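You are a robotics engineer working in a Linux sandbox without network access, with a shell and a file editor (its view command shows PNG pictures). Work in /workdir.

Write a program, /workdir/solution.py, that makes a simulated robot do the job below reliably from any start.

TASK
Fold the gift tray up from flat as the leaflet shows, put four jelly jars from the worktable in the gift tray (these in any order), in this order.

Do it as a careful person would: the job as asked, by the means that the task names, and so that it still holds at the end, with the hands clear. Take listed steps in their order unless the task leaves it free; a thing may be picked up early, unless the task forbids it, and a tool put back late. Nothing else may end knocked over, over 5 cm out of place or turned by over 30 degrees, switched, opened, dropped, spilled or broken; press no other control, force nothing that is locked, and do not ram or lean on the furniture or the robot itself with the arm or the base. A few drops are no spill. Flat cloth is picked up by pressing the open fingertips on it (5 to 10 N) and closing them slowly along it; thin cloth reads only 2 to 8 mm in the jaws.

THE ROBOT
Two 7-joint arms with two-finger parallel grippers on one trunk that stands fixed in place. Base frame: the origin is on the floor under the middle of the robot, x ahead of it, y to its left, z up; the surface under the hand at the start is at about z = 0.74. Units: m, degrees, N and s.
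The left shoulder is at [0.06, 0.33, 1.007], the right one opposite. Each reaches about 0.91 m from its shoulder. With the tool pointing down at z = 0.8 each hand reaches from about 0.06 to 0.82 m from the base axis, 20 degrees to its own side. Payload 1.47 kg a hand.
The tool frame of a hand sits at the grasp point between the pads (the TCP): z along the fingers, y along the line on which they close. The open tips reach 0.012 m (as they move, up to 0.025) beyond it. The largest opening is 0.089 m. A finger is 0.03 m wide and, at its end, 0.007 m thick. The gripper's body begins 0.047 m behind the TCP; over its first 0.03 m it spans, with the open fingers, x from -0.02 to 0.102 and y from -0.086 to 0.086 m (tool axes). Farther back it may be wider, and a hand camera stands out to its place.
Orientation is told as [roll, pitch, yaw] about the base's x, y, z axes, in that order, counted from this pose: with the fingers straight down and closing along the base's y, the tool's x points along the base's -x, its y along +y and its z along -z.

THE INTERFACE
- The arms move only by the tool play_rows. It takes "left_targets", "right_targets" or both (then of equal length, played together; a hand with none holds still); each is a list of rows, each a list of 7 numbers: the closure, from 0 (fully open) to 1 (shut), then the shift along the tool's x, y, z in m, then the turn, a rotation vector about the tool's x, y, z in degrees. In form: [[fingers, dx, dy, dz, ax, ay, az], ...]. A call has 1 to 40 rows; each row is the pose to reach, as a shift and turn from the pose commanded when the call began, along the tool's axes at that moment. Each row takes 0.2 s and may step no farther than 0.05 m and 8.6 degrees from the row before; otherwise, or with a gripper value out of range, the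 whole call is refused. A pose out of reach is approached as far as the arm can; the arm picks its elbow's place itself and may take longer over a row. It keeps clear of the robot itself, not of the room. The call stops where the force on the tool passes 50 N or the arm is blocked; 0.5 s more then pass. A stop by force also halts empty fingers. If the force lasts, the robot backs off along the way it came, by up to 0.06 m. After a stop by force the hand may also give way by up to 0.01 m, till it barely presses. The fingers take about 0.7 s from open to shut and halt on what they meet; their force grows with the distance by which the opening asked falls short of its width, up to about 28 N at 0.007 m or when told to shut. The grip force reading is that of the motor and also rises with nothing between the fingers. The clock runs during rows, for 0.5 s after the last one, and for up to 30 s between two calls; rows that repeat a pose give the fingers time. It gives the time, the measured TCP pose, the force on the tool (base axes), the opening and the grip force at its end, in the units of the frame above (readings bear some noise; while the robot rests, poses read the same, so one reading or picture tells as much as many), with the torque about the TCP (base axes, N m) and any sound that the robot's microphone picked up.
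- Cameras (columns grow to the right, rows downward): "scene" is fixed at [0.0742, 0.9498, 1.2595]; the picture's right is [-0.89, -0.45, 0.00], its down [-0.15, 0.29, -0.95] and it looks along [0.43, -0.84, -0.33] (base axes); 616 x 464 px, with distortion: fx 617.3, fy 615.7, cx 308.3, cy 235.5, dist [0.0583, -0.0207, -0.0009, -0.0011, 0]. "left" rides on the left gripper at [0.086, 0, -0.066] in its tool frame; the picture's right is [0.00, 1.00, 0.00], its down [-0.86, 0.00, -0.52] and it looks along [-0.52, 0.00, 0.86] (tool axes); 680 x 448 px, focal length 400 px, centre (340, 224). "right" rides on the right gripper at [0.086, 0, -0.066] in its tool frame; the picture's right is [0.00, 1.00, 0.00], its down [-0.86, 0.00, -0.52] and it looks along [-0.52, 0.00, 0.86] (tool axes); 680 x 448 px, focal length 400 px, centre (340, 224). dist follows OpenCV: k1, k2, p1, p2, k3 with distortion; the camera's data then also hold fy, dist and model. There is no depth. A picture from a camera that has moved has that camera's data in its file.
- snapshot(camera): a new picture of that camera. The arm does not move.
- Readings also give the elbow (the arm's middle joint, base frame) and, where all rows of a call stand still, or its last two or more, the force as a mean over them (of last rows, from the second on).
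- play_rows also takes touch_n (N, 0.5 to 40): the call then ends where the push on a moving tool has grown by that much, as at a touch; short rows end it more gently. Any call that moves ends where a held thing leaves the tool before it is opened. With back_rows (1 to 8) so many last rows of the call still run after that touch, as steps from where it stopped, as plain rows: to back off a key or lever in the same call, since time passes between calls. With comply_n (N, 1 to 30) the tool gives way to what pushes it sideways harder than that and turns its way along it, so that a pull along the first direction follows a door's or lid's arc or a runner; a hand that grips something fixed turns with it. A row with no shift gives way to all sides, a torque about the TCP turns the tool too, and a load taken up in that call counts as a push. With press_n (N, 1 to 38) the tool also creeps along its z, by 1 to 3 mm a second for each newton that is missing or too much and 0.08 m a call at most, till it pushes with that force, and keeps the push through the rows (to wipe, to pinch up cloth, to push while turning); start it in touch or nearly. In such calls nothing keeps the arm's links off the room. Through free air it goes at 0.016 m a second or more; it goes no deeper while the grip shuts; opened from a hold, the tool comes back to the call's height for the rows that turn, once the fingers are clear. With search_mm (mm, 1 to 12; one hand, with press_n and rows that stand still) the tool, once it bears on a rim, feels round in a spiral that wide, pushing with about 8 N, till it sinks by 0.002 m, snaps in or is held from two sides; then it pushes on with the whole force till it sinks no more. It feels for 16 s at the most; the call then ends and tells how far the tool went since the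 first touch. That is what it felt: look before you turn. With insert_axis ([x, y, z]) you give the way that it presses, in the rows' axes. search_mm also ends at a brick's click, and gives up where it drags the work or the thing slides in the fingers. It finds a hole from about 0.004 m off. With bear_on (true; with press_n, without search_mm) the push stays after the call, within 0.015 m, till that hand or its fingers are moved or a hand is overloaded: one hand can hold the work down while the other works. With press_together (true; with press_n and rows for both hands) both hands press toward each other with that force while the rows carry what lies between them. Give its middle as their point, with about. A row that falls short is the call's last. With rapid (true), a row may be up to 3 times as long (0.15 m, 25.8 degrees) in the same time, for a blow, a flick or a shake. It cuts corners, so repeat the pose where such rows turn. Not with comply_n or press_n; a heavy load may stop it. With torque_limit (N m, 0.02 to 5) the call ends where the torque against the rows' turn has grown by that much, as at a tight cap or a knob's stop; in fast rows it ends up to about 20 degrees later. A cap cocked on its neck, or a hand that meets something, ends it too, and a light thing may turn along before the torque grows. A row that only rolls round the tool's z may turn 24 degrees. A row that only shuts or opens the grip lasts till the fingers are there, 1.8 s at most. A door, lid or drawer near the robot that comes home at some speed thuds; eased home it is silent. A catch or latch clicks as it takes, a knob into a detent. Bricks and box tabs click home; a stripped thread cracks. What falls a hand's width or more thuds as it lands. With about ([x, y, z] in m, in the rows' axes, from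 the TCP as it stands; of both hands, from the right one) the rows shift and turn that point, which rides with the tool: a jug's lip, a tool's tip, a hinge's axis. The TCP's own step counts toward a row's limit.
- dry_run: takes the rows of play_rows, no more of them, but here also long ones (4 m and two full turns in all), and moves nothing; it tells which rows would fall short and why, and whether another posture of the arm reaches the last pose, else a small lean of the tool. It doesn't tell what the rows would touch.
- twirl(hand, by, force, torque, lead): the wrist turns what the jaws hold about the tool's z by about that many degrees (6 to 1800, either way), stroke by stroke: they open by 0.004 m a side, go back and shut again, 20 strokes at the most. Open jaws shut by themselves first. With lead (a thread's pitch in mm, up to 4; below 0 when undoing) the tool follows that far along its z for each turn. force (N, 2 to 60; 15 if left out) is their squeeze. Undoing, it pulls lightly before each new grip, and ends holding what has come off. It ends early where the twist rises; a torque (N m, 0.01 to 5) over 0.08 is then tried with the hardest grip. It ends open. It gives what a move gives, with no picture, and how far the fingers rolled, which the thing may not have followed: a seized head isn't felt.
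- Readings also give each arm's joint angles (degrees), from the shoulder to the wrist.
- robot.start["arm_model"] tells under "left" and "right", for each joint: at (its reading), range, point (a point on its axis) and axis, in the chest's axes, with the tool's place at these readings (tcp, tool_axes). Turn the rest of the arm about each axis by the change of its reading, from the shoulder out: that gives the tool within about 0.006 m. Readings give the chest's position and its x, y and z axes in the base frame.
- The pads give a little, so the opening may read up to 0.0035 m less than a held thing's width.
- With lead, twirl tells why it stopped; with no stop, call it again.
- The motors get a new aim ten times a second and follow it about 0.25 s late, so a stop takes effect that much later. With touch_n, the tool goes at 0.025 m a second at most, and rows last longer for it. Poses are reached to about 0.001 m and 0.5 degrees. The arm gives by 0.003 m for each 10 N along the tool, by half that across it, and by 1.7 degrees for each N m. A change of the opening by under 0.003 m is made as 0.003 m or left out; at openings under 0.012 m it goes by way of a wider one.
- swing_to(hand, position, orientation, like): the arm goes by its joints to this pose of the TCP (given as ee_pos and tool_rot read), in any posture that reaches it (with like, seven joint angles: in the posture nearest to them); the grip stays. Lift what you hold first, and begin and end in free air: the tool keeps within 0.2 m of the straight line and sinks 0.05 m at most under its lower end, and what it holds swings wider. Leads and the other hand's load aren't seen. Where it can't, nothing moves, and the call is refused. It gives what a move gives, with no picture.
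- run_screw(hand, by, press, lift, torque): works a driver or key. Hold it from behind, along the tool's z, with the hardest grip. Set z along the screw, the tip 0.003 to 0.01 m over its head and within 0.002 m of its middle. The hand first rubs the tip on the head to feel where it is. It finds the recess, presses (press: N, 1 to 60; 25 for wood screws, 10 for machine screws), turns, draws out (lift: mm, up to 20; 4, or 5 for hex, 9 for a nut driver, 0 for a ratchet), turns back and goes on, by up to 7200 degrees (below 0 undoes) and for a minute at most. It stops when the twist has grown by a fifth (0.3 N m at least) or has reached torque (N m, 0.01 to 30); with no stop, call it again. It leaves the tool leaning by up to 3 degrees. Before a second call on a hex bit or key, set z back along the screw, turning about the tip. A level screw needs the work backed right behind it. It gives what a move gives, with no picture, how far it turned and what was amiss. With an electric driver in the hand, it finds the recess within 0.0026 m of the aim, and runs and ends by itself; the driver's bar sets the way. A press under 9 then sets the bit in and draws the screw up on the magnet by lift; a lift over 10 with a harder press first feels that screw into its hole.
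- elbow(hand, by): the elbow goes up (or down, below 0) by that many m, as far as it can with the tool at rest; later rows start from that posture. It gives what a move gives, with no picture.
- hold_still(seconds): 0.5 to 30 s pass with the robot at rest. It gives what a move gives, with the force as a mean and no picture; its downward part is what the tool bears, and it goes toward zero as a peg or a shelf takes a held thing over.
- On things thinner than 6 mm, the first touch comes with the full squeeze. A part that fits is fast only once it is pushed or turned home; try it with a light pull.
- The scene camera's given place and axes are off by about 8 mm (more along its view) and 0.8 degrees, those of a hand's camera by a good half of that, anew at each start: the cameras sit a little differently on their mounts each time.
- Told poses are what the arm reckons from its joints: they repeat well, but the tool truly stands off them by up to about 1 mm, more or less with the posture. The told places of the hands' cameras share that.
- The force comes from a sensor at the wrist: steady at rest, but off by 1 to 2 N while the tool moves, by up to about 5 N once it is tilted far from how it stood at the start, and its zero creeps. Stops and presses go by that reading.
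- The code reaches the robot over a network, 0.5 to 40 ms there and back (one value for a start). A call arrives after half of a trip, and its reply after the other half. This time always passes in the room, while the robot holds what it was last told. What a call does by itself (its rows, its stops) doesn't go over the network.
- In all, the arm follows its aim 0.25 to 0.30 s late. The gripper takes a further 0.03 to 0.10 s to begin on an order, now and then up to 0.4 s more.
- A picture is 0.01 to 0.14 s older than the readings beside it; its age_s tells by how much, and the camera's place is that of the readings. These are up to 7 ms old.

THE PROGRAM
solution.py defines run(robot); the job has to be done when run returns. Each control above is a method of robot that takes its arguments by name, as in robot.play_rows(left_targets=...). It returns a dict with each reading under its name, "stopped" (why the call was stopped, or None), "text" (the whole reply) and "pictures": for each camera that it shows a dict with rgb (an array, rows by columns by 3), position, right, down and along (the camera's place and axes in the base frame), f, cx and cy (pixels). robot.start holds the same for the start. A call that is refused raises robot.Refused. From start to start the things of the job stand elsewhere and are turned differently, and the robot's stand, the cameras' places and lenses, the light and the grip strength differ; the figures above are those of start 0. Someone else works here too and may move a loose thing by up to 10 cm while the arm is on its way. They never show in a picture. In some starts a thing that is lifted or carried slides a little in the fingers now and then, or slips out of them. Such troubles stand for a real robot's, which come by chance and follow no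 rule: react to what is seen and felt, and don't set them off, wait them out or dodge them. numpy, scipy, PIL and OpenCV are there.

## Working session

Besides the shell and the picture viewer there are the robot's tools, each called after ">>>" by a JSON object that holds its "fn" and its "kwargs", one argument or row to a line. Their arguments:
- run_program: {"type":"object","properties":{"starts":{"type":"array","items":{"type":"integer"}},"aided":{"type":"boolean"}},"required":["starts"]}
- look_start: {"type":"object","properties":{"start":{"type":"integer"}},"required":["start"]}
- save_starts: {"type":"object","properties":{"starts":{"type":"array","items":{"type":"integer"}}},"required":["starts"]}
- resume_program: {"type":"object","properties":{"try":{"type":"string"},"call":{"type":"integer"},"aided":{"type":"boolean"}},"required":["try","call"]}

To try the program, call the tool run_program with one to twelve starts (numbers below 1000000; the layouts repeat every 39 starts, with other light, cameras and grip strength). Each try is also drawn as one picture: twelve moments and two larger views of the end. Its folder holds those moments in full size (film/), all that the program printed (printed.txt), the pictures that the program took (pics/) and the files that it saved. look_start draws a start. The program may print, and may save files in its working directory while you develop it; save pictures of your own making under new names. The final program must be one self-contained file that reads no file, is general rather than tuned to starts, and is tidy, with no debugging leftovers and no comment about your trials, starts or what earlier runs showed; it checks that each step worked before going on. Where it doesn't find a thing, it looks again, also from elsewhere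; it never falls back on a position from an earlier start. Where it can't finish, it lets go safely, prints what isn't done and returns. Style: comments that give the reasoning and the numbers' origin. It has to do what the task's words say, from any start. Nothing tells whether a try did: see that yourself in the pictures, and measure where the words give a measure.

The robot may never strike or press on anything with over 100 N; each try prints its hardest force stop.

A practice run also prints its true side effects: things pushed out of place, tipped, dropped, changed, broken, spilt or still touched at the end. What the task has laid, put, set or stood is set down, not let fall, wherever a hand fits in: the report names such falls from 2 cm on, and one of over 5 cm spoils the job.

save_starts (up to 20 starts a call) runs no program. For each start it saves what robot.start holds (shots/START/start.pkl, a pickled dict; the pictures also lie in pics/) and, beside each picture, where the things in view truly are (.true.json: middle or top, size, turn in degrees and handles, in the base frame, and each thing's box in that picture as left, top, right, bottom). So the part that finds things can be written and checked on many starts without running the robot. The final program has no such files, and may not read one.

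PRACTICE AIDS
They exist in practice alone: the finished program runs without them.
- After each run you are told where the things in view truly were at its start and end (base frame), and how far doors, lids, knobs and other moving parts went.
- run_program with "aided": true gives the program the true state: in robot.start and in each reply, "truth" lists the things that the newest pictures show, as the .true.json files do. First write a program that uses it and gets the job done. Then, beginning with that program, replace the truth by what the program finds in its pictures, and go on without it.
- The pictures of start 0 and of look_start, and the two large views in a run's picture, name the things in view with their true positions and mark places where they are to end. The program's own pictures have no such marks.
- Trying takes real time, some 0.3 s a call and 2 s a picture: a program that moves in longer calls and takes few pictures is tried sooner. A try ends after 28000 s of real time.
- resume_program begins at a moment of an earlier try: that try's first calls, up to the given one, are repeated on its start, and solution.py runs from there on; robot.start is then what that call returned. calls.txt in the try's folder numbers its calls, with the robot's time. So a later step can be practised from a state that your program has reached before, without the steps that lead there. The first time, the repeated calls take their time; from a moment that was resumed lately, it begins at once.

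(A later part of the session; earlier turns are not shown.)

```bash
cd /workdir && cat src/1_geo.py src/2_see.py
```

```text
"""Folds the flat gift tray up and stands the four jelly jars in it.

A flat card can't be pinched off a bare top, so the blank is slid part way over the
table's front edge, where a finger gets under its panels. One hand holds the base down
while the other bends the long walls and the ears well past square (card springs back),
raises each end wall, rolls it over the ears and presses its tabs home. Then the tray is
slid back and the jars are set in. Every step is checked in the hand cameras' pictures.

Units are m, degrees and N. The tray's frame has its origin on the table under the middle
of the base, X across the tray (away from the robot), Y along it (to the left) and Z up.
"""
from collections import namedtuple

import cv2
import numpy as np
from scipy.ndimage import map_coordinates
from scipy.optimize import least_squares
from scipy.spatial.transform import Rotation

TABLE = 0.74                        # height of the table top, from the robot's description
SIDE = {'left': 1, 'right': -1}     # sign of y on each hand's side
OTHER = {'left': 'right', 'right': 'left'}
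FRONT, BACK = -1, 1                 # sign of X at each long wall
EX, EY, EZ = np.eye(3)


class Unfinished(Exception):
    """A step can't be completed; the message says which."""


# ------------------------------------------------------------------------- geometry

def vec(*values):
    return np.array(values, float)


def cos_sin(degrees):
    return np.cos(np.radians(degrees)), np.sin(np.radians(degrees))


def rotation(rotvec):
    """The matrix of a rotation vector in radians."""
    return cv2.Rodrigues(np.asarray(rotvec, float))[0]


def about(axis, degrees):
    return rotation(np.radians(degrees) * axis)


def upright(yaw):
    """Tool axes with the fingers straight down; at yaw 0 the camera is on the robot's side."""
    return about(EZ, yaw) @ np.diag([-1.0, 1.0, -1.0])


# ---------------------------------------------------------------------- the gripper

OPEN = 0.0888           # largest opening
HALF_FINGER = 0.015     # half a finger's width, along the tool's x

Pose = namedtuple('Pose', 'place axes opening', defaults=(None, None, None))


def shifted(pose, shift):
    return pose._replace(place=pose.place + shift)


def tip_length(opening):
    """How far the tips reach beyond the TCP: 0.012 open, 0.025 shut, on links of 0.055."""
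    return np.sqrt(0.055 ** 2 - (opening / 2 - 0.0085) ** 2) - 0.0298


def hand_boxes(place, axes, opening):
    """Boxes round a hand's fingers, links and body: what it hides in a picture."""
    half, tip = opening / 2, tip_length(opening)
    corners = [((-0.045, -0.06, -0.3), (0.045, 0.06, -0.047))]
    for side in (-1, 1):
        inner = side * (half - 0.002)
        corners.append(((-0.017, inner, -0.02), (0.017, side * (half + 0.014), tip + 0.002)))
        corners.append(((-0.018, inner, -0.06), (0.018, side * (half + 0.04), tip - 0.04)))
    return [(axes, place, np.minimum(a, b), np.maximum(a, b)) for a, b in corners]


# ------------------------------------------------------------------------- the blank
# Sizes of the flat blank, measured in the hand cameras' pictures to about 0.5 mm.

CARD = 0.003                        # thickness
WALL_HINGE, WALL_EDGE = 0.0664, 0.1197                  # |X| of a long wall
EAR_HINGE = 0.105                                       # |Y| where an ear begins
END_HINGE, TOP_HINGE, INNER_HINGE, END_EDGE = 0.108, 0.1614, 0.168, 0.2185   # |Y| of an end
END_HALF_WIDTH = 0.0607                                 # |X| of the inner wall's free edge
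SLOT_X, SLOT_Y = (0.0215, 0.0477), (0.0994, 0.1038)     # the four slots for the tabs
END_PANELS = ('outer', 'top', 'inner')


class Panel:
    """A flat piece of the blank, hinged on its parent and reaching out along `outward`."""

    def __init__(self, parent, hinge, outward, outline, creases, slots=()):
        self.parent, self.hinge = parent, vec(*hinge, CARD / 2)
        self.axis = vec(outward[1], -outward[0], 0)
        start = np.array(outline, float)
        end = np.roll(start, -1, 0)
        self.outline = np.c_[start, np.full(len(start), CARD / 2)]
        # The panel as a solid: the planes round it. Faces and creases are red, cuts are not.
        normals = (end - start)[:, ::-1] * (1, -1) / np.linalg.norm(end - start, axis=1)[:, None]
        normals *= np.sign(np.sum(normals * (start - start.mean(0)), 1))[:, None]
        self.normals = np.r_[[EZ, -EZ], np.c_[normals, np.zeros(len(start))]]
        self.offsets = np.r_[CARD, 0, np.sum(normals * start, 1)]
        self.red = np.array([1, 1] + [k in creases for k in range(len(start))])
        # Points every 4 mm along its edges, each with the edge's direction.
        edges = [(a, b, z) for a, b in zip(start, end) for z in (0, CARD)]
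        edges += [(a, b, CARD) for slot in slots for a, b in zip(slot, np.roll(slot, -1, 0))]
        samples = []
        for a, b, z in edges:
            length = np.linalg.norm(b - a)
            for t in np.linspace(0, 1, 2 + max(1, int(length / 0.004)))[1:-1]:
                samples.append([*(a + (b - a) * t), z, *(b - a) / length, 0])
        self.samples = np.array(samples)


def blank_panels():
    """The blank's panels by name, parents first. A name holds the signs of its X and Y."""
    square = np.array([(1, -1), (1, 1), (-1, 1), (-1, -1)])
    slot = np.array([(SLOT_X[i], SLOT_Y[j]) for i, j in ((0, 0), (1, 0), (1, 1), (0, 1))])
    panels = {'base': Panel(None, (0, 0), (0, 0), square * (WALL_HINGE, END_HINGE),
                            (0, 1, 2, 3), [slot * signs for signs in square])}
    wall = np.array([(WALL_HINGE, 0.106), (WALL_HINGE, -0.106),
                     (WALL_EDGE, -0.106), (WALL_EDGE, 0.106)])
    ear = np.array([(0.068, EAR_HINGE), (0.1176, EAR_HINGE), (0.1144, 0.1436),
                    (0.1016, 0.1669), (0.072, 0.1669), (0.068, 0.1614)])
    for sx in (FRONT, BACK):
        panels['wall', sx] = Panel('base', (sx * WALL_HINGE, 0), (sx, 0), wall * (sx, 1), (0, 1, 3))
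        for sy in (-1, 1):
            panels['ear', sx, sy] = Panel(('wall', sx), (0, sy * EAR_HINGE), (0, sy),
                                          ear * (sx, sy), (0,))
    for sy in (-1, 1):
        parent = 'base'
        for name, near, far, wide, narrow, creases in (
                ('outer', END_HINGE, TOP_HINGE, 0.0678, 0.0678, (0, 2)),
                ('top', TOP_HINGE, INNER_HINGE, 0.0637, 0.0637, (0, 2)),
                ('inner', INNER_HINGE, END_EDGE, 0.0636, END_HALF_WIDTH, (0,))):
            outline = np.array([(-wide, near), (wide, near), (narrow, far), (-narrow, far)])
            panels[name, sy] = Panel(parent, (0, sy * near), (0, sy), outline * (1, sy), creases)
            parent = (name, sy)
    return panels


PANELS = blank_panels()
HINGES = [name for name in PANELS if name != 'base']


def panel_frames(state):
    """Each panel's axes and origin in the room, for a state of the tray.

    A state holds the tray's 'x', 'y' and 'turn', and every hinge's angle (0 flat, 90 folded).
    """
    frames = {'base': (about(EZ, state['turn']), vec(state['x'], state['y'], TABLE))}
    for name in HINGES:
        panel = PANELS[name]
        axes, origin = frames[panel.parent]
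        fold = about(panel.axis, state[name])
        frames[name] = axes @ fold, origin + axes @ (panel.hinge - fold @ panel.hinge)
    return frames


# --------------------------------------------------------------------------- seeing

class View:
    """A picture with its camera. `boxes` stand for the hands at the time it was taken."""

    def __init__(self, camera, picture, boxes, mount):
        self.camera, self.boxes = camera, boxes
        self.logs = np.log(cv2.GaussianBlur(picture['rgb'].astype('f4'), (0, 0), 0.6) + 6)
        # log(R B / G^2) hardly changes with shade or colour cast: about 0 or less on wood,
        # floor and robot, 0.6 or more on the red card.
        self.red = np.clip((self.logs @ np.float32([1, -2, 1]) - 0.05) / 0.55, 0, 1)
        self.focal = vec(picture['f'], picture.get('fy', picture['f']))
        self.centre = vec(picture['cx'], picture['cy']) - 0.5       # counted from pixel middles
        self.bulge = picture.get('dist', (0, 0))[:2]
        self.told = (np.c_[picture['right'], picture['down'], picture['along']],
                     np.array(picture['position']))
        self.set_mount(mount)

    def set_mount(self, mount):
        """Corrects the told camera by a shift and a rotation vector in its own axes."""
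        axes, place = self.told
        self.axes, self.place = axes @ rotation(mount[3:]), place + axes @ mount[:3]

    def project(self, points):
        """The pixels and depths of points in the room."""
        local = (points - self.place) @ self.axes
        depth = np.maximum(local[..., 2:], 1e-3)
        slope = local[..., :2] / depth
        r2 = np.minimum(np.sum(slope ** 2, -1, keepdims=True), 1)
        slope = slope * (1 + self.bulge[0] * r2 + self.bulge[1] * r2 ** 2)
        return slope * self.focal + self.centre, depth[..., 0]

    def rays(self, pixels):
        return np.c_[(pixels - self.centre) / self.focal, np.ones(len(pixels))] @ self.axes.T

    def inside(self, pixels, margin=3):
        far = vec(*self.red.shape[::-1]) - 1 - margin
        return np.all((pixels > margin) & (pixels < far), -1)

    def hand_depth(self, rays):
        """The depth at which each ray meets a hand, else infinity."""
        planes = np.r_[np.eye(3), -np.eye(3)]
        return np.min([enter(axes.T @ (self.place - origin), rays @ axes, planes, np.r_[high, -low])[0]
                       for axes, origin, low, high in self.boxes], 0)

    def from_above(self, xs, ys, z):
        """The log colours on the level plane at z, indexed [x, y], and where it is in sight."""
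        points = np.stack(np.broadcast_arrays(xs[:, None], ys[None, :], z), -1)
        pixels = self.project(points)[0].astype('f4')
        free = cv2.remap(self.free_of_hands().astype('u1'), pixels / COARSE, None, cv2.INTER_NEAREST)
        return cv2.remap(self.logs, pixels, None, cv2.INTER_LINEAR), self.inside(pixels) & (free > 0)

    def free_of_hands(self):
        """Which of every COARSE-th pixel no hand hides."""
        rows, columns = np.mgrid[:self.red.shape[0]:COARSE, :self.red.shape[1]:COARSE]
        rays = self.rays(np.c_[columns.ravel(), rows.ravel()])
        return np.isinf(self.hand_depth(rays)).reshape(rows.shape)


COARSE = 4      # pixels per cell where only outlines matter


def enter(origin, rays, normals, offsets):
    """Where rays enter a convex solid (infinity if they miss), and through which plane."""
    closing = rays @ normals.T
    closing[np.abs(closing) < 1e-12] = 1e-12
    depth = (offsets - normals @ origin) / closing
    entries = np.where(closing < 0, depth, -np.inf)
    entry, leave = entries.max(1), np.where(closing > 0, depth, np.inf).min(1)
    return np.where((entry > 0) & (entry < leave), entry, np.inf), entries.argmax(1)


def render(view, frames, pixels):
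    """What the model shows at these pixels (1 red, 0 not red, -1 a hand), and its depth."""
    rays = view.rays(pixels)
    nearest = view.hand_depth(rays)
    shown = np.where(np.isinf(nearest), 0, -1)
    for name, (axes, origin) in frames.items():
        panel = PANELS[name]
        eye, local = axes.T @ (view.place - origin), rays @ axes
        depth, plane = enter(eye, local, panel.normals, panel.offsets)
        hit = depth < nearest
        red = panel.red[plane[hit]]
        if name == 'base':
            x, y, _ = np.abs(eye + local[hit] * depth[hit, None]).T
            red = red * ~((x > SLOT_X[0]) & (x < SLOT_X[1]) & (y > SLOT_Y[0]) & (y < SLOT_Y[1]))
        nearest[hit], shown[hit] = depth[hit], red
    return shown, nearest


def edge_samples(frames):
    """The points along all the panels' edges, and the edges' directions, in the room."""
    parts = [(PANELS[name].samples, axes, origin) for name, (axes, origin) in frames.items()]
    return (np.concatenate([s[:, :3] @ axes.T + origin for s, axes, origin in parts]),
            np.concatenate([s[:, 3:] @ axes.T for s, axes, _ in parts]))


Matches = namedtuple('Matches', 'index pixels normals strength')


def match_edges(view, frames, reach):
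    """Pairs the model's visible borders of red with steps in the picture within `reach` pixels."""
    points, along = edge_samples(frames)
    pixels, depth = view.project(points)
    run = view.project(points + 0.001 * along)[0] - pixels
    length = np.linalg.norm(run, axis=1)
    end_on = length < 0.3 * view.focal[0] * 0.001 / depth
    index = np.flatnonzero(view.inside(pixels) & (depth > 0.03) & ~end_on)
    pixels, normals = pixels[index], run[index, ::-1] * (1, -1) / length[index, None]
    one, depth_one = render(view, frames, pixels + 1.2 * normals)
    two, depth_two = render(view, frames, pixels - 1.2 * normals)
    border = (one + two == 1) & (np.minimum(depth_one, depth_two) > depth[index] - 0.004)
    index, pixels, normals = index[border], pixels[border], (normals * (one - two)[:, None])[border]

    # Redness across each border, every half pixel; the step is taken over 2 pixels a side.
    across = np.arange(-reach - 2, reach + 2.1, 0.5)
    probes = pixels[:, None] + across[:, None] * normals[:, None]
    red = map_coordinates(view.red, [probes[..., 1], probes[..., 0]], order=1, mode='nearest')
    across = across[4:-4]
    step = sum(red[:, 4 + k:][:, :len(across)] - red[:, 4 - k:][:, :len(across)]
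               for k in (1, 2, 3, 4)) / 4
    peak = (step[:, 1:-1] >= step[:, :-2]) & (step[:, 1:-1] > step[:, 2:])
    worth = peak * np.clip(step[:, 1:-1], 0, 0.6) * (1 - 0.4 * np.abs(across[1:-1]) / reach)
    rows, best = np.arange(len(index)), 1 + worth.argmax(1)
    before, top, after = (step[rows, best + k] for k in (-1, 0, 1))
    fine = np.clip((before - after) / np.minimum(before - 2 * top + after, -1e-6), -1, 1) / 4
    return Matches(index, pixels + (across[best] + fine)[:, None] * normals, normals,
                   top * peak[rows, best - 1])


CLEAR_STEP = 0.3    # half of what a border of the red card gives


def agreement(view, state, reach=2.5):
    """The share of the model's visible borders that the picture confirms, and their number."""
    found = match_edges(view, panel_frames(state), reach).strength > CLEAR_STEP
    return found.sum() / max(len(found), 1), found.sum()


def fit_edges(views, state, free, mounts=None, reaches=(12, 6, 3)):
    """Fits the state to the pictures' edges. `free` gives each unknown with its uncertainty.

    With `mounts` (camera: correction) the cameras' mounts are fitted as well, in place.
    """
    state, cameras = dict(state), list(mounts or ())
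    start = np.r_[[state[key] for key in free], [m for camera in cameras for m in mounts[camera]]]
    # A hand camera sits off its told place by about 5 mm and half a degree.
    spread = np.r_[list(free.values()), ([0.005] * 3 + [0.009] * 3) * len(cameras)]

    def apply(change):
        values = start + change * spread
        state.update(zip(free, values))
        for camera, mount in zip(cameras, values[len(free):].reshape(-1, 6)):
            mounts[camera] = mount
            for view in views:
                if view.camera == camera:
                    view.set_mount(mount)
        return panel_frames(state)

    def misses(change, matches, soft):
        points = edge_samples(apply(change))[0]
        miss = np.concatenate([
            np.sum((view.project(points[m.index])[0] - m.pixels) * m.normals, 1)[m.strength > CLEAR_STEP]
            for view, m in zip(views, matches)])
        return np.r_[np.sign(miss) * soft * np.sqrt(np.log1p((miss / soft) ** 2)), change]

    change = np.zeros(len(start))
    for reach in reaches:
        frames = apply(change)
        matches = [match_edges(view, frames, reach) for view in views]
        change = least_squares(misses, change, args=(matches, max(0.6, reach / 5)), method='lm',
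                               x_scale=1.0, max_nfev=15 * (len(start) + 1)).x
    apply(change)
    return state


def scan_hinge(view, state, hinge, angles):
    """The angle of one hinge at which the picture confirms the most borders."""
    def score(angle):
        strength = match_edges(view, panel_frames({**state, hinge: angle}), 2.5).strength
        return np.sum(np.clip(strength, 0, 0.6) - 0.2)
    return max(angles, key=score)


def search_tray(views, state):
    """Finds the tray anywhere on the table, by laying the model's outline over the red."""
    evidence = [(2 * view.red[::COARSE, ::COARSE] - 1) * view.free_of_hands() for view in views]
    frames = panel_frames({**state, 'x': 0, 'y': 0, 'turn': 0})
    outlines = [PANELS[name].outline @ axes.T + origin for name, (axes, origin) in frames.items()]
    corners, cuts = np.concatenate(outlines), np.cumsum([len(o) for o in outlines])[:-1]

    def cover(pose):
        total, points = 0, corners @ about(EZ, pose[2]).T + (pose[0], pose[1], 0)
        for view, votes in zip(views, evidence):
            pixels, depth = view.project(points)
            if depth.min() > 0.02:
                mask = np.zeros(votes.shape, 'u1')
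                for outline in np.split(np.round(pixels * 16 / COARSE).astype('i4'), cuts):
                    cv2.fillConvexPoly(mask, outline, 1, shift=4)
                total += votes[mask > 0].sum()
        return total

    # The grid spans what the hands can reach; its steps are a third of the tray's width.
    grid = [vec(x, y, turn) for x in np.arange(0.3, 0.8, 0.04) for y in np.arange(-0.32, 0.36, 0.04)
            for turn in range(-80, 90, 20)]
    pose, steps = max(grid, key=cover), np.diag([0.02, 0.02, 8])
    while steps[0, 0] > 0.001:
        better = max([pose, *(pose + steps), *(pose - steps)], key=cover)
        if better is pose:
            steps = steps / 2
        pose = better
    return {**state, 'x': pose[0], 'y': pose[1], 'turn': pose[2]}


def table_edge_points(view):
    """Points (x, y) at which dark floor gives way to bright wood, one for each 4 mm of y.

    The camera must be over the table, so that the table's front face is out of sight.
    """
    xs, ys = np.arange(0.15, view.place[0], 0.001), np.arange(-0.55, 0.45, 0.004)
    logs, seen = view.from_above(xs, ys, TABLE)
    usable = seen & (logs @ (1, -2, 1) < 0.35)
    points, band = [], 15       # a band of 15 mm on each side rules out thin bright lines
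    for y, column, free in zip(ys, logs.transpose(1, 0, 2), usable.T):
        sums = np.cumsum(np.c_[column, free], 0)
        means = (sums[band:] - sums[:-band]) / band
        floor, wood = means[:-band], means[band:]
        # The wood is yellow (R over 1.3 B) and over twice as bright as the floor.
        rise = (wood[:, 1] - floor[:, 1]) * (wood[:, 3] + floor[:, 3] == 2) * (wood[:, 0] - wood[:, 2] > 0.25)
        if len(rise) and rise.max() > 0.6:
            near = band + rise.argmax() + np.arange(-4, 5)
            slope = np.clip(np.diff(np.exp(column[near, 1])), 0, None) ** 2 + 1e-9
            points.append(((xs[near[1:]] - 0.0005) @ slope / slope.sum(), y))
    return np.reshape(points, (-1, 2))


def find_table_edge(views):
    """The table's front edge as (x at y = 0, turn), or None if less than 12 cm of it show."""
    x, y = np.concatenate([table_edge_points(view) for view in views]).T
    lines = [np.polyfit(y[[i, j]], x[[i, j]], 1) for i in range(0, len(y), 6)
             for j in range(0, len(y), 6) if y[j] - y[i] > 0.08]
    votes = [np.abs(np.polyval(line, y) - x) < 0.003 for line in lines if abs(line[0]) < 0.3]
    on_line = max(votes, key=np.sum, default=[])
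    if np.sum(on_line) < 30:
        return None
    slope, x0 = np.polyfit(y[on_line], x[on_line], 1)
    return x0, -np.degrees(np.arctan(slope))


JAR_RADIUS, JAR_HEIGHT, LID_RADIUS = 0.0215, 0.056, 0.0194      # measured in pictures


def find_lids(view, height=TABLE + JAR_HEIGHT):
    """The (x, y) of the upright jars: round gold lids of the right size at a jar's height."""
    cell = 0.001
    xs, ys = np.arange(0.25, 1.05, cell), np.arange(-0.45, 0.5, cell)
    logs, seen = view.from_above(xs, ys, height)
    # A lid mirrors the room, so it may be lighter or darker than the wood, but its hue runs
    # from white to olive (G = R), while wood, jelly and card are all redder.
    light, hue = logs[..., 1], logs[..., 1] - logs[..., 0]

    def ring(radius, angle):
        dx, dy = np.round(vec(*cos_sin(angle)) * radius / cell).astype(int)
        return [np.roll(layer, (-dx, -dy), (0, 1)) for layer in (light, hue, seen)]

    rim, in_sight = np.zeros(light.shape, 'f4'), np.zeros(light.shape, 'f4')
    angles = range(0, 360, 15)
    for angle in angles:
        light_in, hue_in, seen_in = ring(LID_RADIUS - 0.003, angle)
        light_out, hue_out, seen_out = ring(LID_RADIUS + 0.002, angle)
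        step = (hue_in - hue_out) / 0.12 + np.abs(light_in - light_out) / 0.6
        rim += np.clip(step, 0, 1) * (seen_in & seen_out)
        in_sight += seen_in & seen_out
    disc = cv2.getStructuringElement(cv2.MORPH_ELLIPSE, (29, 29))
    even = cv2.dilate(hue, disc) - cv2.erode(hue, disc) < 0.2
    score = cv2.blur(rim / np.maximum(in_sight, 0.75 * len(angles)) * even * (hue > -0.25), (3, 3))

    lids = []
    while score.max() > 0.7:
        i, j = np.unravel_index(score.argmax(), score.shape)
        near = np.hypot(xs[:, None] - xs[i], ys[None, :] - ys[j])
        weight = np.clip(score - 0.9 * score[i, j], 0, None) * (near < 0.005)
        lids.append(vec(xs @ weight.sum(1), ys @ weight.sum(0)) / weight.sum())
        score[near < 0.03] = 0
    return lids
```

```bash
cd /workdir && cat src/3_arms.py
```

```text
# --------------------------------------------------------------------------- moving

STILL = (Pose(),) * 3       # rows that leave a hand where it is


class Arms:
    """Moves the hands through poses in the room's frame. A pose's empty fields stay as they are."""

    def __init__(self, robot):
        self.robot, self.readings = robot, robot.start
        self.aim = {hand: Pose(*self.pose(hand), min(self.opening(hand), OPEN)) for hand in SIDE}

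    def pose(self, hand):
        turn = Rotation.from_euler('xyz', self.readings[hand + '_tool_rot'], degrees=True)
        return np.array(self.readings[hand + '_ee_pos']), turn.as_matrix() @ upright(0)

    def opening(self, hand):
        return self.readings[hand + '_opening']

    def force(self, hand):
        return np.array(self.readings[hand + '_ft_force'])

    def boxes(self):
        return [box for hand in SIDE for box in hand_boxes(*self.pose(hand), self.opening(hand))]

    def wait(self, seconds):
        self.readings = self.robot.hold_still(seconds=seconds)

    def move(self, hand, *way, step=0.04, turn=8, **options):
        """Goes through the poses in straight rows. Tells whether it got to the end."""
        poses, last = [], self.aim[hand]
        for goal in way:
            goal = Pose(*(old if new is None else new for new, old in zip(goal, last)))
            shift = goal.place - last.place
            twist = Rotation.from_matrix(last.axes.T @ goal.axes).as_rotvec()
            count = 1 + int(max(np.linalg.norm(shift) / step, np.degrees(np.linalg.norm(twist)) / turn))
            poses += [Pose(last.place + shift * t, last.axes @ rotation(twist * t), goal.opening)
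                      for t in np.linspace(0, 1, count + 1)[1:]]
            last = goal
        for first in range(0, len(poses), 40):
            batch, (place, axes, _) = poses[first:first + 40], self.aim[hand]
            rows = [[1 - pose.opening / OPEN, *axes.T @ (pose.place - place),
                     *Rotation.from_matrix(axes.T @ pose.axes).as_rotvec(degrees=True)]
                    for pose in batch]
            self.readings = self.robot.play_rows(**{hand + '_targets': np.array(rows).tolist()}, **options)
            self.aim[hand] = batch[-1]
            # The reply has a line that begins "left hand ..." when a row fell short.
            short = self.readings['stopped'] or any(key.startswith(hand + ' hand') for key in self.readings)
            if short or 'press_n' in options:
                self.take_stock(hand)
            if short:
                return False
        return True

    def take_stock(self, hand):
        """Counts further rows from where the hand is read to be."""
        self.aim[hand] = Pose(*self.pose(hand), self.aim[hand].opening)

    def travel(self, hand, *way, **options):
        """A move through free air. Rows are relative, so it ends by clearing what errors add up."""
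        arrived = self.move(hand, *way, Pose(), **options)
        self.take_stock(hand)
        return arrived

    def straighten(self, hand):
        """Undoes the twist that the upper arm gathers over many moves. The hand stays in place."""
        joints = self.readings[hand + '_joint angles']
        if abs(joints[2]) > 12:
            like = [joints[0] + joints[2], joints[1], 0, joints[3], 0, *joints[5:]]
            try:
                self.readings = self.robot.swing_to(hand=hand, position=self.readings[hand + '_ee_pos'],
                                                    orientation=self.readings[hand + '_tool_rot'], like=like)
            except self.robot.Refused:
                return      # a twisted arm still works, only with less room to spare
            self.take_stock(hand)

    def rise(self, hand, height):
        """Lifts the fingertips straight up to this height over the table, if they are lower."""
        aim = self.aim[hand]
        climb = TABLE + height + tip_length(aim.opening) - aim.place[2]
        if climb > 0.002:
            self.travel(hand, shifted(aim, climb * EZ))

    def ease_off(self, hand):
        """Ends a press. 35 N bend the arm by about 12 mm, so this leaves the tips 2 cm clear."""
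        self.travel(hand, shifted(self.aim[hand], 0.035 * EZ), step=0.012)


def sweep(path, start, end, step=6):
    """The poses along path(angle), from just after `start` to `end`."""
    return [path(angle) for angle in np.linspace(start, end, 2 + int(abs(end - start) / step))[1:]]


class Tray:
    """What is known of the tray, and poses of a hand in the tray's frame."""

    def __init__(self):
        self.state = dict.fromkeys(['x', 'y', 'turn', *HINGES], 0.0)

    @property
    def axes(self):
        return about(EZ, self.state['turn'])

    @property
    def origin(self):
        return vec(self.state['x'], self.state['y'], TABLE)

    def to_room(self, point):
        return self.origin + self.axes @ point

    def from_room(self, point):
        return self.axes.T @ (point - self.origin)

    def tip(self, point, axes, opening=0.0, offset=(0, 0, 0)):
        """The pose that puts the fingertips' middle, plus `offset` in tool axes, at the point."""
        axes = self.axes @ axes
        return Pose(self.to_room(point) - axes @ (tip_length(opening) * EZ + offset), axes, opening)

    def under_flap(self, hinge, outward, length, angle, lean, facing):
        """The shut fingers' narrow side against the underside of a flap raised by `angle`.

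        The flap's edge rides 14 mm up the finger while the finger is the steeper of the
        two; after that the finger's corner bears on the flap, 14 mm from the edge.
        """
        cos, sin = cos_sin(angle)
        along, under = cos * outward + sin * EZ, sin * outward - cos * EZ
        axes = about(np.cross(EZ, outward), lean) @ facing
        point = hinge + CARD / 2 * (EZ + under) + length * along
        point += 0.014 * (axes[:, 2] if angle < 90 - lean else -along)
        return self.tip(point, axes, offset=-HALF_FINGER * np.sign(facing[:, 0] @ outward) * EX)

    def behind_ear(self, sx, sy, angle):
        """The shut fingers, upright, against the outer face of an ear turned in by `angle`."""
        cos, sin = cos_sin(self.state['wall', sx])
        wall_up, inward = vec(sx * cos, 0, sin), vec(-sx * sin, 0, cos)
        cos, sin = cos_sin(angle)
        along, behind = cos * sy * EY + sin * inward, sin * sy * EY - cos * inward
        # The fingers' section is the pads (30 x 13 mm) crossed with their backs (16 x 25 mm).
        thickness = max(np.abs(behind[:2]) @ half for half in ((0.015, 0.0065), (0.008, 0.0125)))
        point = (vec(sx * WALL_HINGE, sy * EAR_HINGE, CARD / 2) + 0.035 * wall_up
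                 + 0.047 * along + (thickness + CARD / 2) * behind)
        return self.tip(vec(*point[:2], 0.02), upright(0))

    def pad(self, which, sy, x, out, z, lean, opening, up_the_pad=0.0):
        """The tip of the OUTER or INNER finger's pad at `out` along the tray's end sy.

        The jaws close along the tray and the hand leans outward by `lean`.
        """
        axes = about(np.cross(EZ, sy * EY), lean) @ upright(0)
        return self.tip(vec(x, sy * out, z), axes, opening, (0, which * sy * opening / 2, -up_the_pad))

    def under_end(self, sy, x_start, angle):
        """The outer pad under an end's strip: it raises the strip, then past 92 bends its top.

        The open pad, leaning by 45 degrees, is a ramp under the strip's overhanging corner.
        Once it is clear of the table the hand moves to the middle and stands up a little.
        """
        lean = np.interp(angle, (0, 90), (45, 25))
        x = np.interp(angle, (20, 45), (x_start, 0))
        opening = np.interp(angle, (30, 80), (OPEN, 0.05))
        cos, sin = cos_sin(angle)
        if angle <= 92:
            # As in under_flap, the edge rides 12 mm up the pad till the strip is the steeper.
            up_the_pad = np.interp(angle + lean, (87, 93), (0.012, 0))
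            out, z, length = END_HINGE, CARD / 2, 0.097 + up_the_pad
        else:
            # The outer wall stands against the ears, and its top edge is the hinge now.
            up_the_pad, out, z, length = 0, END_HINGE - 0.001, CARD / 2 + TOP_HINGE - END_HINGE, 0.044
        return self.pad(OUTER, sy, x, out + length * cos + CARD / 2 * sin,
                        z + length * sin - CARD / 2 * cos, lean, opening, up_the_pad)


OUTER, INNER = 1, -1
```

```bash
cd /workdir && cat src/4_job.py
```

```text
# -------------------------------------------------------------------------- the job

# While it is folded, the tray's middle lies this far behind the table's edge: its weight
# is still on the table, and the ends' strips overhang by a finger's width.
SETBACK = 0.031
WORK_Y = 0.01           # between the shoulders, so that both hands reach both ends
KEPT = 0.6              # a crease keeps about this share of a bend that is held for 20 s
POSE_SPREAD = {'x': 0.02, 'y': 0.02, 'turn': 5}


class Job:
    """The steps of the job, with what has been seen so far."""

    def __init__(self, robot):
        self.robot, self.arms, self.tray = robot, Arms(robot), Tray()
        self.mounts = {camera: np.zeros(6) for camera in ('scene', *SIDE)}
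        self.facing = dict.fromkeys(SIDE, 0)    # each hand's yaw: 0, or half a turn to its side
        self.edge = None                        # the table's front edge: x at y = 0, and its turn
        self.holder = None                      # the hand that presses the base down
        self.seen_by = None                     # the hand that last measured the tray
        self.carrier = None                     # the hand that has a jar

    # ---- looking

    def view(self, camera):
        picture = self.robot.snapshot(camera=camera)['pictures'][camera]
        return View(camera, picture, self.arms.boxes(), self.mounts[camera])

    def search(self):
        """Finds the tray roughly, with all three cameras."""
        self.tray.state = search_tray([self.view(camera) for camera in self.mounts], self.tray.state)

    def view_from(self, hand, yaw, height, along=0.0):
        """A picture from `height` over the tray, with the tray clear of the fingers' images."""
        axes = upright(yaw)
        # The camera stands 86 mm out along the tool's x, and its picture begins right under it.
        pose = self.tray.tip(vec(0, along, height) + (0.2 * height - 0.02) * axes[:, 0], axes, OPEN)
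        # An upright hand doesn't reach much beyond x = 0.6, and the other hand waits on its side.
        pose.place[0] = min(pose.place[0], 0.6)
        pose.place[1] = SIDE[hand] * max(SIDE[hand] * pose.place[1], -0.07)
        self.arms.rise(hand, 0.08)
        self.arms.travel(hand, pose)
        return self.view(hand)

    def look(self, hand, scans=None):
        """Measures the tray. `scans` gives the angles to try for hinges that have just moved."""
        along = 0.11 * SIDE[hand] if self.holder else 0.0
        for height in (0.19, 0.25, 0.21, 0.3):
            view = self.view_from(hand, self.facing[hand], height, along)
            state = fit_edges([view], self.tray.state, POSE_SPREAD, reaches=(16, 8, 4))
            for hinge, angles in (scans or {}).items():
                state[hinge] = scan_hinge(view, state, hinge, angles)
            bent = {hinge: 3 for hinge in HINGES if state[hinge]}
            state = fit_edges([view], state, {**POSE_SPREAD, **bent}, reaches=(5, 3))
            share, count = agreement(view, state)
            if share > 0.6 and count > 80:
                self.tray.state, self.seen_by = state, hand
                return view
            self.search()
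        raise Unfinished('the tray is not to be made out')

    def calibrate(self, hand):
        """Finds how a hand's camera truly sits, from views of the blank from three sides."""
        for _ in range(3):
            # Turning the hand shows the camera's shift and tilt, moving it along shows its twist.
            views = [self.view_from(hand, SIDE[hand] * yaw, height, SIDE[hand] * along)
                     for yaw, height, along in ((180, 0.24, -0.07), (90, 0.22, 0.03), (0, 0.24, -0.07),
                                                (0, 0.16, 0.14), (90, 0.18, 0.14), (180, 0.16, 0.14))]
            mounts = {hand: np.zeros(6)}
            state = fit_edges(views, self.tray.state, POSE_SPREAD, mounts, reaches=(20, 12, 6, 3, 3))
            # The views agree to about 1 mm, the arm's own error, unless the blank was moved between them.
            if all(agreement(view, state, 4)[0] > 0.7 for view in views):
                self.mounts[hand], self.tray.state = mounts[hand], state
                return
            self.look(hand)
        raise Unfinished(f'the pictures of the {hand} camera do not agree')

    def measure_edge(self, views):
        for view in views:
            view.set_mount(self.mounts[view.camera])
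        self.edge = find_table_edge(views) or self.edge

    def behind_edge(self, point):
        """How far a point of the room lies behind the table's front edge."""
        return about(EZ, self.edge[1])[:, 0] @ (point - self.edge[0] * EX)

    # ---- bringing the tray and the hands into place

    def park(self, hand, yaw=None):
        """Takes a hand out to its side, and turns it there to yaw 0 or 180 if asked."""
        self.arms.rise(hand, 0.09)
        # Near the table's edge nothing stands in the camera's way; 0.36 until the edge is known.
        place = vec(self.edge[0] + 0.04 if self.edge else 0.36, WORK_Y + 0.27 * SIDE[hand], TABLE + 0.25)
        way = [Pose(place, upright(self.facing[hand]))]
        if yaw is not None and yaw * SIDE[hand] != self.facing[hand]:
            # The wrist has room to turn only to the hand's own side.
            self.facing[hand] = yaw * SIDE[hand]
            way += [Pose(axes=upright(90 * SIDE[hand])), Pose(axes=upright(self.facing[hand]))]
        self.arms.travel(hand, *way)
        self.arms.straighten(hand)

    def land(self, hand, x, y, opening):
        """Brings the fingertips to just over the card. False if something was in the way."""
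        axes = upright(self.facing[hand])
        self.arms.travel(hand, self.tray.tip(vec(x, y, 0.075), axes, opening))
        if self.arms.move(hand, self.tray.tip(vec(x, y, CARD + 0.002), axes, opening), touch_n=8):
            return True
        self.arms.rise(hand, 0.09)
        return False

    def drag(self, hand, setback):
        """Presses the open fingertips on the base, where they grip better than the table does, and draws it."""
        tray, (x0, turn) = self.tray, self.edge
        if not self.land(hand, 0.015, 0, OPEN):
            return
        self.arms.move(hand, *STILL, press_n=8)
        # First toward the edge, away from the jars and leaflets, and only then along it.
        track = [(tray.state['x'], tray.state['y'])]
        track += [(x0 + setback - y * np.tan(np.radians(turn)), y) for y in (tray.state['y'], WORK_Y)]
        # The fingertips are too close together to turn a tray that stands, but one that slides
        # follows them by a degree in 10 mm. So it is slid to and fro for as long as that takes.
        start = tray.state['turn']
        while (lengths := np.linalg.norm(np.diff(track, axis=0), axis=1)).sum() < 0.01 * abs(turn - start):
            track += [(track[2][0], WORK_Y + np.clip(0.005 * abs(turn - start), 0.015, 0.05)), track[2]]
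        way, height = [], self.arms.aim[hand].place[2]
        for (x, y), share in zip(track[1:], np.cumsum(lengths) / lengths.sum()):
            tray.state.update(x=x, y=y, turn=start + (turn - start) * share)
            way.append(tray.tip(vec(0.015, 0, 0), upright(self.facing[hand]), OPEN))
            way[-1].place[2] = height
        self.arms.move(hand, *way, step=0.006, turn=2, press_n=8)
        self.arms.ease_off(hand)

    def slide(self, hand, setback, slack):
        """Brings the tray square to the table's edge, with its middle `setback` behind it.

        The tray lags a little behind the fingers, so this may take a few rounds.
        """
        for _ in range(8):
            self.look(hand)
            state = self.tray.state
            askew = END_EDGE * np.radians(abs(state['turn'] - self.edge[1]))
            if max(abs(self.behind_edge(self.tray.origin) - setback), askew, abs(state['y'] - WORK_Y) / 4) < slack:
                return
            if SIDE[hand] * state['y'] > -0.05:
                self.drag(hand, setback)
            else:
                self.park(hand)
                self.drag(OTHER[hand], setback)
                self.park(OTHER[hand])
        raise Unfinished('the tray does not slide into place')

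    def hold(self, hand, x, y, opening, force):
        """Presses the card down with one hand, which stays there. False if it couldn't land."""
        if not self.land(hand, x, y, opening):
            return False
        self.holder = hand
        self.arms.move(hand, *STILL, press_n=3)
        self.arms.move(hand, *STILL, press_n=force, bear_on=True)
        # The bent arm pushes sideways too; going along with that, at 2.5 N a mm, frees the grip on the table.
        give = self.arms.force(hand) * (1, 1, 0) / 2500
        self.arms.move(hand, shifted(self.arms.aim[hand], give), *STILL, press_n=force, bear_on=True)
        return True

    def let_go(self):
        if self.holder:
            hand, self.holder = self.holder, None
            self.arms.ease_off(hand)
            self.arms.rise(hand, 0.09)

    def at_edge(self, sy=0):
        """Whether the tray lies safely at the table's edge, with the strip of end `sy` well over it."""
        corner = self.tray.to_room(vec(-END_HALF_WIDTH, sy * END_EDGE, 0))
        return (0.018 < self.behind_edge(self.tray.origin) < 0.048 and abs(self.tray.state['y'] - WORK_Y) < 0.04
                and abs(self.tray.state['turn'] - self.edge[1]) < 6 and (not sy or self.behind_edge(corner) < -0.02))

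    def secure(self, worker, yaw, overhang=0, spot=0.003, opening=0.0, force=35):
        """Has the other hand hold the tray down at the table's edge, and the worker look at it.

        The holder presses at X = `spot`, on its own half; 35 N keep the tray in place under the
        20 N that a wall takes. `overhang` names an end whose strip has to be over the edge.
        """
        holder = OTHER[worker]
        spot = vec(spot, 0.062 * SIDE[holder], 0)
        if self.holder != holder:
            self.let_go()
        if self.holder is None or self.facing[worker] != yaw * SIDE[worker]:
            self.park(worker, yaw)
        for _ in range(4):
            if self.holder is None:
                if self.facing[holder] == 0:
                    self.park(holder, 180)
                self.slide(holder, SETBACK, 0.005)
                if not self.hold(holder, *spot[:2], opening, force):
                    continue
            if self.seen_by != worker:
                self.look(worker)
            astray = self.tray.from_room(self.arms.pose(holder)[0]) - spot
            if self.at_edge(overhang) and np.hypot(*astray[:2]) < 0.015:
                return
            self.let_go()
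            self.park(worker)
        raise Unfinished('the tray does not stay in place')

    def approach(self, hand, pose, beside):
        """Comes down from over the walls at `beside` (tray axes) from the pose, and moves in."""
        beside = shifted(pose, self.tray.axes @ beside)
        self.arms.travel(hand, shifted(beside, 0.08 * EZ))
        return self.arms.move(hand, beside, touch_n=10) and self.arms.move(hand, pose)

    # ---- folding

    def prepare(self):
        """Finds the blank, draws it toward the table's edge and calibrates both hand cameras."""
        self.search()
        for hand in SIDE:
            self.park(hand, 180)
        hand = 'left' if self.tray.state['y'] > -0.03 else 'right'
        views = []
        for height in (0.24, 0.3, 0.36):
            if self.edge is None:
                views.append(self.view_from(hand, self.facing[hand], height))
                self.measure_edge(views)
        if self.edge is None:
            raise Unfinished("the table's edge is not to be seen")
        self.slide(hand, SETBACK + 0.02, 0.015)
        for hand in (hand, OTHER[hand]):
            self.calibrate(hand)
            self.park(hand)
        # The blank now hides the edge in the middle, but the waiting hands see it on both sides.
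        self.measure_edge(views + [self.view(hand) for hand in SIDE])

    def crease_back_wall(self):
        """Starts the back wall's crease, as no finger gets under that wall on the table.

        The left hand pins the wall and the right lifts the rest of the blank by its front edge.
        """
        wall = 'wall', BACK
        for lift in (62, 72, 80):
            self.secure('right', 180, spot=0.092, opening=OPEN, force=25)

            def path(angle):
                return self.tray.under_flap(vec(WALL_HINGE, -0.085, 0), -EX, WALL_HINGE + WALL_EDGE,
                                            angle, 35 - 0.3 * angle, upright(180))

            if self.approach('right', path(-3), -0.015 * EX):
                self.arms.move('right', *sweep(path, -3, lift, 4), step=0.02)
                self.arms.wait(10)
                self.arms.move('right', *sweep(path, lift, 25, 4), step=0.02)
                self.arms.travel('right', shifted(path(25), -0.02 * EX), shifted(path(25), vec(-0.03, 0, 0.04)))
            self.let_go()
            self.park('right')
            self.tray.state[wall] = 0.4 * lift
            self.look('left', {wall: range(0, 60, 2)})
            if self.tray.state[wall] > 20:      # its edge is then 18 mm up: room for a fingertip
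                return
        raise Unfinished('the back wall takes no crease')

    def fold_wall(self, sx):
        """Bends a long wall over the base with the right hand, till it stays upright."""
        wall, tray, arms = ('wall', sx), self.tray, self.arms
        yaw = 180 if sx == FRONT else 0         # keeps the camera on the inner side, off the table
        hinge = vec(sx * WALL_HINGE, -0.06, 0)
        scans = {wall: range(0, 130, 2), ('ear', sx, -1): range(-70, 10, 3)}

        def path(angle):
            lean = max(0, 40 - 0.4 * angle) if sx == FRONT else 0
            return tray.under_flap(hinge, sx * EX, WALL_EDGE - WALL_HINGE, angle, lean, upright(yaw))

        def felt():
            """The wall's angle, from where the finger's corner is: the arm gives under the load."""
            place, axes = arms.pose('right')
            corner = place + axes @ vec(-HALF_FINGER * np.sign(upright(yaw)[0, 0] * sx), 0, tip_length(0))
            out, _, up = (tray.from_room(corner) - hinge - CARD / 2 * EZ) * (sx, 1, 1)
            return np.degrees(np.arctan2(up, out) + np.arcsin(CARD / 2 / np.hypot(up, out)))

        bend = 91 / KEPT
        for _ in range(6):
            self.secure('right', yaw)
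            # The first bend is the stiffest and shifts the tray, so it is measured again before the rest.
            fresh = tray.state[wall] < 45
            start, asked = tray.state[wall] - (10 if sx == FRONT else 4), 135
            if self.approach('right', path(start), sx * 0.015 * EX):
                arms.move('right', *sweep(path, start, asked))
                if not fresh:
                    # From about 138 degrees the ears drag on the end panels; 35 N is well under a force stop.
                    while bend - felt() > 0.7 and asked < 185 and np.linalg.norm(arms.force('right')) < 35:
                        asked += min(10, 1.3 * (bend - felt()))
                        arms.move('right', path(asked))
                    arms.wait(25)
                    tray.state.update({('ear', sx, sy): -30 for sy in (-1, 1)})
                arms.move('right', *sweep(path, asked, 50 if fresh else 75))
                tray.state[wall] = 65 if fresh else KEPT * bend
            self.look('right', scans)
            tray.state['ear', sx, 1] = tray.state['ear', sx, -1]    # out of sight, but bent alike
            # Folding the ears takes about 4 degrees off again, and the ends need 84.
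            if tray.state[wall] > 88.5:
                return
            if not fresh:
                bend = min(168, bend + (91 - tray.state[wall]) / KEPT)
        raise Unfinished('a long wall does not stay up')

    def fold_ear(self, hand, sx):
        """Turns an ear in, far past square, till it stays across the tray's end."""
        ear, sy = ('ear', sx, SIDE[hand]), SIDE[hand]

        def path(angle):
            return self.tray.behind_ear(sx, sy, angle)

        bend = 90 / KEPT
        for _ in range(4):
            self.secure(hand, 0)
            start = self.tray.state[ear] - 15
            if self.approach(hand, path(start), np.zeros(3)):
                self.arms.move(hand, *sweep(path, start, bend, 8))
                self.arms.wait(20)
                self.arms.move(hand, *sweep(path, bend, 75, 8))
                self.tray.state[ear] = KEPT * bend
            self.look(hand, {ear: range(-70, 130, 3)})
            if self.tray.state[ear] > 80:       # the outer wall pushes it the rest of the way
                return
            bend = min(168, bend + 10)
        raise Unfinished('an ear does not stay in')

    def raise_end(self, hand):
        """Stands an end's outer wall up and bends its top inward, so that both stay half folded."""
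        sy, tray, arms = SIDE[hand], self.tray, self.arms
        # The pad's middle passes 23 mm in front of the table's edge: 8 mm of room beside it.
        x_start = -self.behind_edge(tray.to_room(vec(0, sy * END_EDGE, 0))) - HALF_FINGER - 0.008

        def path(angle):
            return tray.under_end(sy, x_start, angle)

        if self.approach(hand, path(-3), sy * 0.015 * EY):
            arms.move(hand, *sweep(path, -3, 92, 4), *sweep(path, 92, 180, 4))
            arms.wait(15)
            arms.move(hand, *sweep(path, 180, 92), shifted(path(92), tray.axes @ vec(0, sy * 0.05, 0.02)))
            tray.state.update({('outer', sy): 90 * KEPT, ('top', sy): 80 * KEPT, ('inner', sy): 2})
        arms.rise(hand, 0.13)

    def roll_end(self, hand):
        """Rolls a half-folded end over the ears and pinches it shut between the jaws."""
        sy, tray, arms = SIDE[hand], self.tray, self.arms
        # The jaws come in from outside round the slanting strip, and the inner pad bears down on it ...
        arms.travel(hand, tray.pad(INNER, sy, 0, 0.165, 0.13, 45, 0.055), tray.pad(INNER, sy, 0, 0.165, 0.088, 45, 0.055))
        way = [tray.pad(INNER, sy, 0, out, z, 45, 0.055)
               for out, z in ((0.125, 0.088), (0.1, 0.089), (0.086, 0.084), (0.075, 0.074))]
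        arms.move(hand, *way, step=0.008, turn=4)
        # ... then the outer pad keeps the outer wall upright while the hand stands up, sinks and shuts.
        for out, z, lean, opening in ((0.114, 0.036, 34, 0.051), (0.114, 0.036, 22, 0.047),
                                      (0.114, 0.036, 10, 0.043), (0.114, 0.034, 0, 0.04),
                                      (0.113, 0.024, 0, 0.036), (0.112, 0.016, 0, 0.03),
                                      (0.111, 0.015, 0, 0.022), (0.1105, 0.015, 0, 0.015),
                                      (0.11, 0.015, 0, 0.009)):
            if not arms.move(hand, tray.pad(OUTER, sy, 0, out, z, lean, opening), step=0.008, turn=4):
                break
        else:
            arms.move(hand, Pose(opening=0.0), Pose())
        pinched = arms.opening(hand) < 3 * CARD + 0.004     # outer wall, ear and inner wall
        arms.move(hand, Pose(opening=arms.opening(hand) + 0.018), Pose())
        arms.rise(hand, 0.1)
        if pinched:
            tray.state.update({('outer', sy): 90, ('top', sy): 82, ('inner', sy): 98})
        return pinched

    def press_tabs(self, hand):
        """Presses on a rolled end's top, which sends its tabs into the slots. True at the click."""
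        sy, arms = SIDE[hand], self.arms
        arms.travel(hand, self.tray.tip(vec(0, sy * 0.1, 0.085), upright(0)))
        arms.move(hand, self.tray.tip(vec(0, sy * 0.1, 0.061), upright(0)), touch_n=8)
        heard = str(arms.readings.get('heard'))
        for force in (15, 25, 36):
            arms.move(hand, *STILL, *STILL, press_n=force)
            heard += str(arms.readings.get('heard'))
            if heard.count('click') >= 2:       # one for each tab
                break
        arms.ease_off(hand)
        return 'click' in heard

    def fold_end(self, hand):
        """Closes one end of the tray, going on each time from the state that it is seen in."""
        sy = SIDE[hand]
        outer, top, inner = ((name, sy) for name in END_PANELS)
        scans = {outer: range(0, 96, 3), top: range(0, 110, 3), inner: range(-6, 110, 4)}
        for _ in range(6):
            flat = self.tray.state[outer] < 25
            self.secure(hand, 0, overhang=sy if flat else 0)
            if flat:
                self.raise_end(hand)
            elif self.roll_end(hand) and self.press_tabs(hand):
                self.tray.state.update(dict.fromkeys((outer, top, inner), 90))
                self.look(hand)
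                return
            self.look(hand, scans)
        raise Unfinished(f'the {hand} end does not close')

    def fold(self):
        """The leaflet's steps: long walls, ears, ends. Then back onto the table."""
        self.prepare()
        self.crease_back_wall()
        for sx in (FRONT, BACK):
            self.fold_wall(sx)
        for hand in ('right', 'left'):
            for sx in (BACK, FRONT):
                self.fold_ear(hand, sx)
        for hand in ('left', 'right'):
            self.fold_end(hand)
        self.let_go()
        self.park('right', 180)
        self.slide('left', WALL_HINGE + 0.04, 0.012)
        self.park('left')
```

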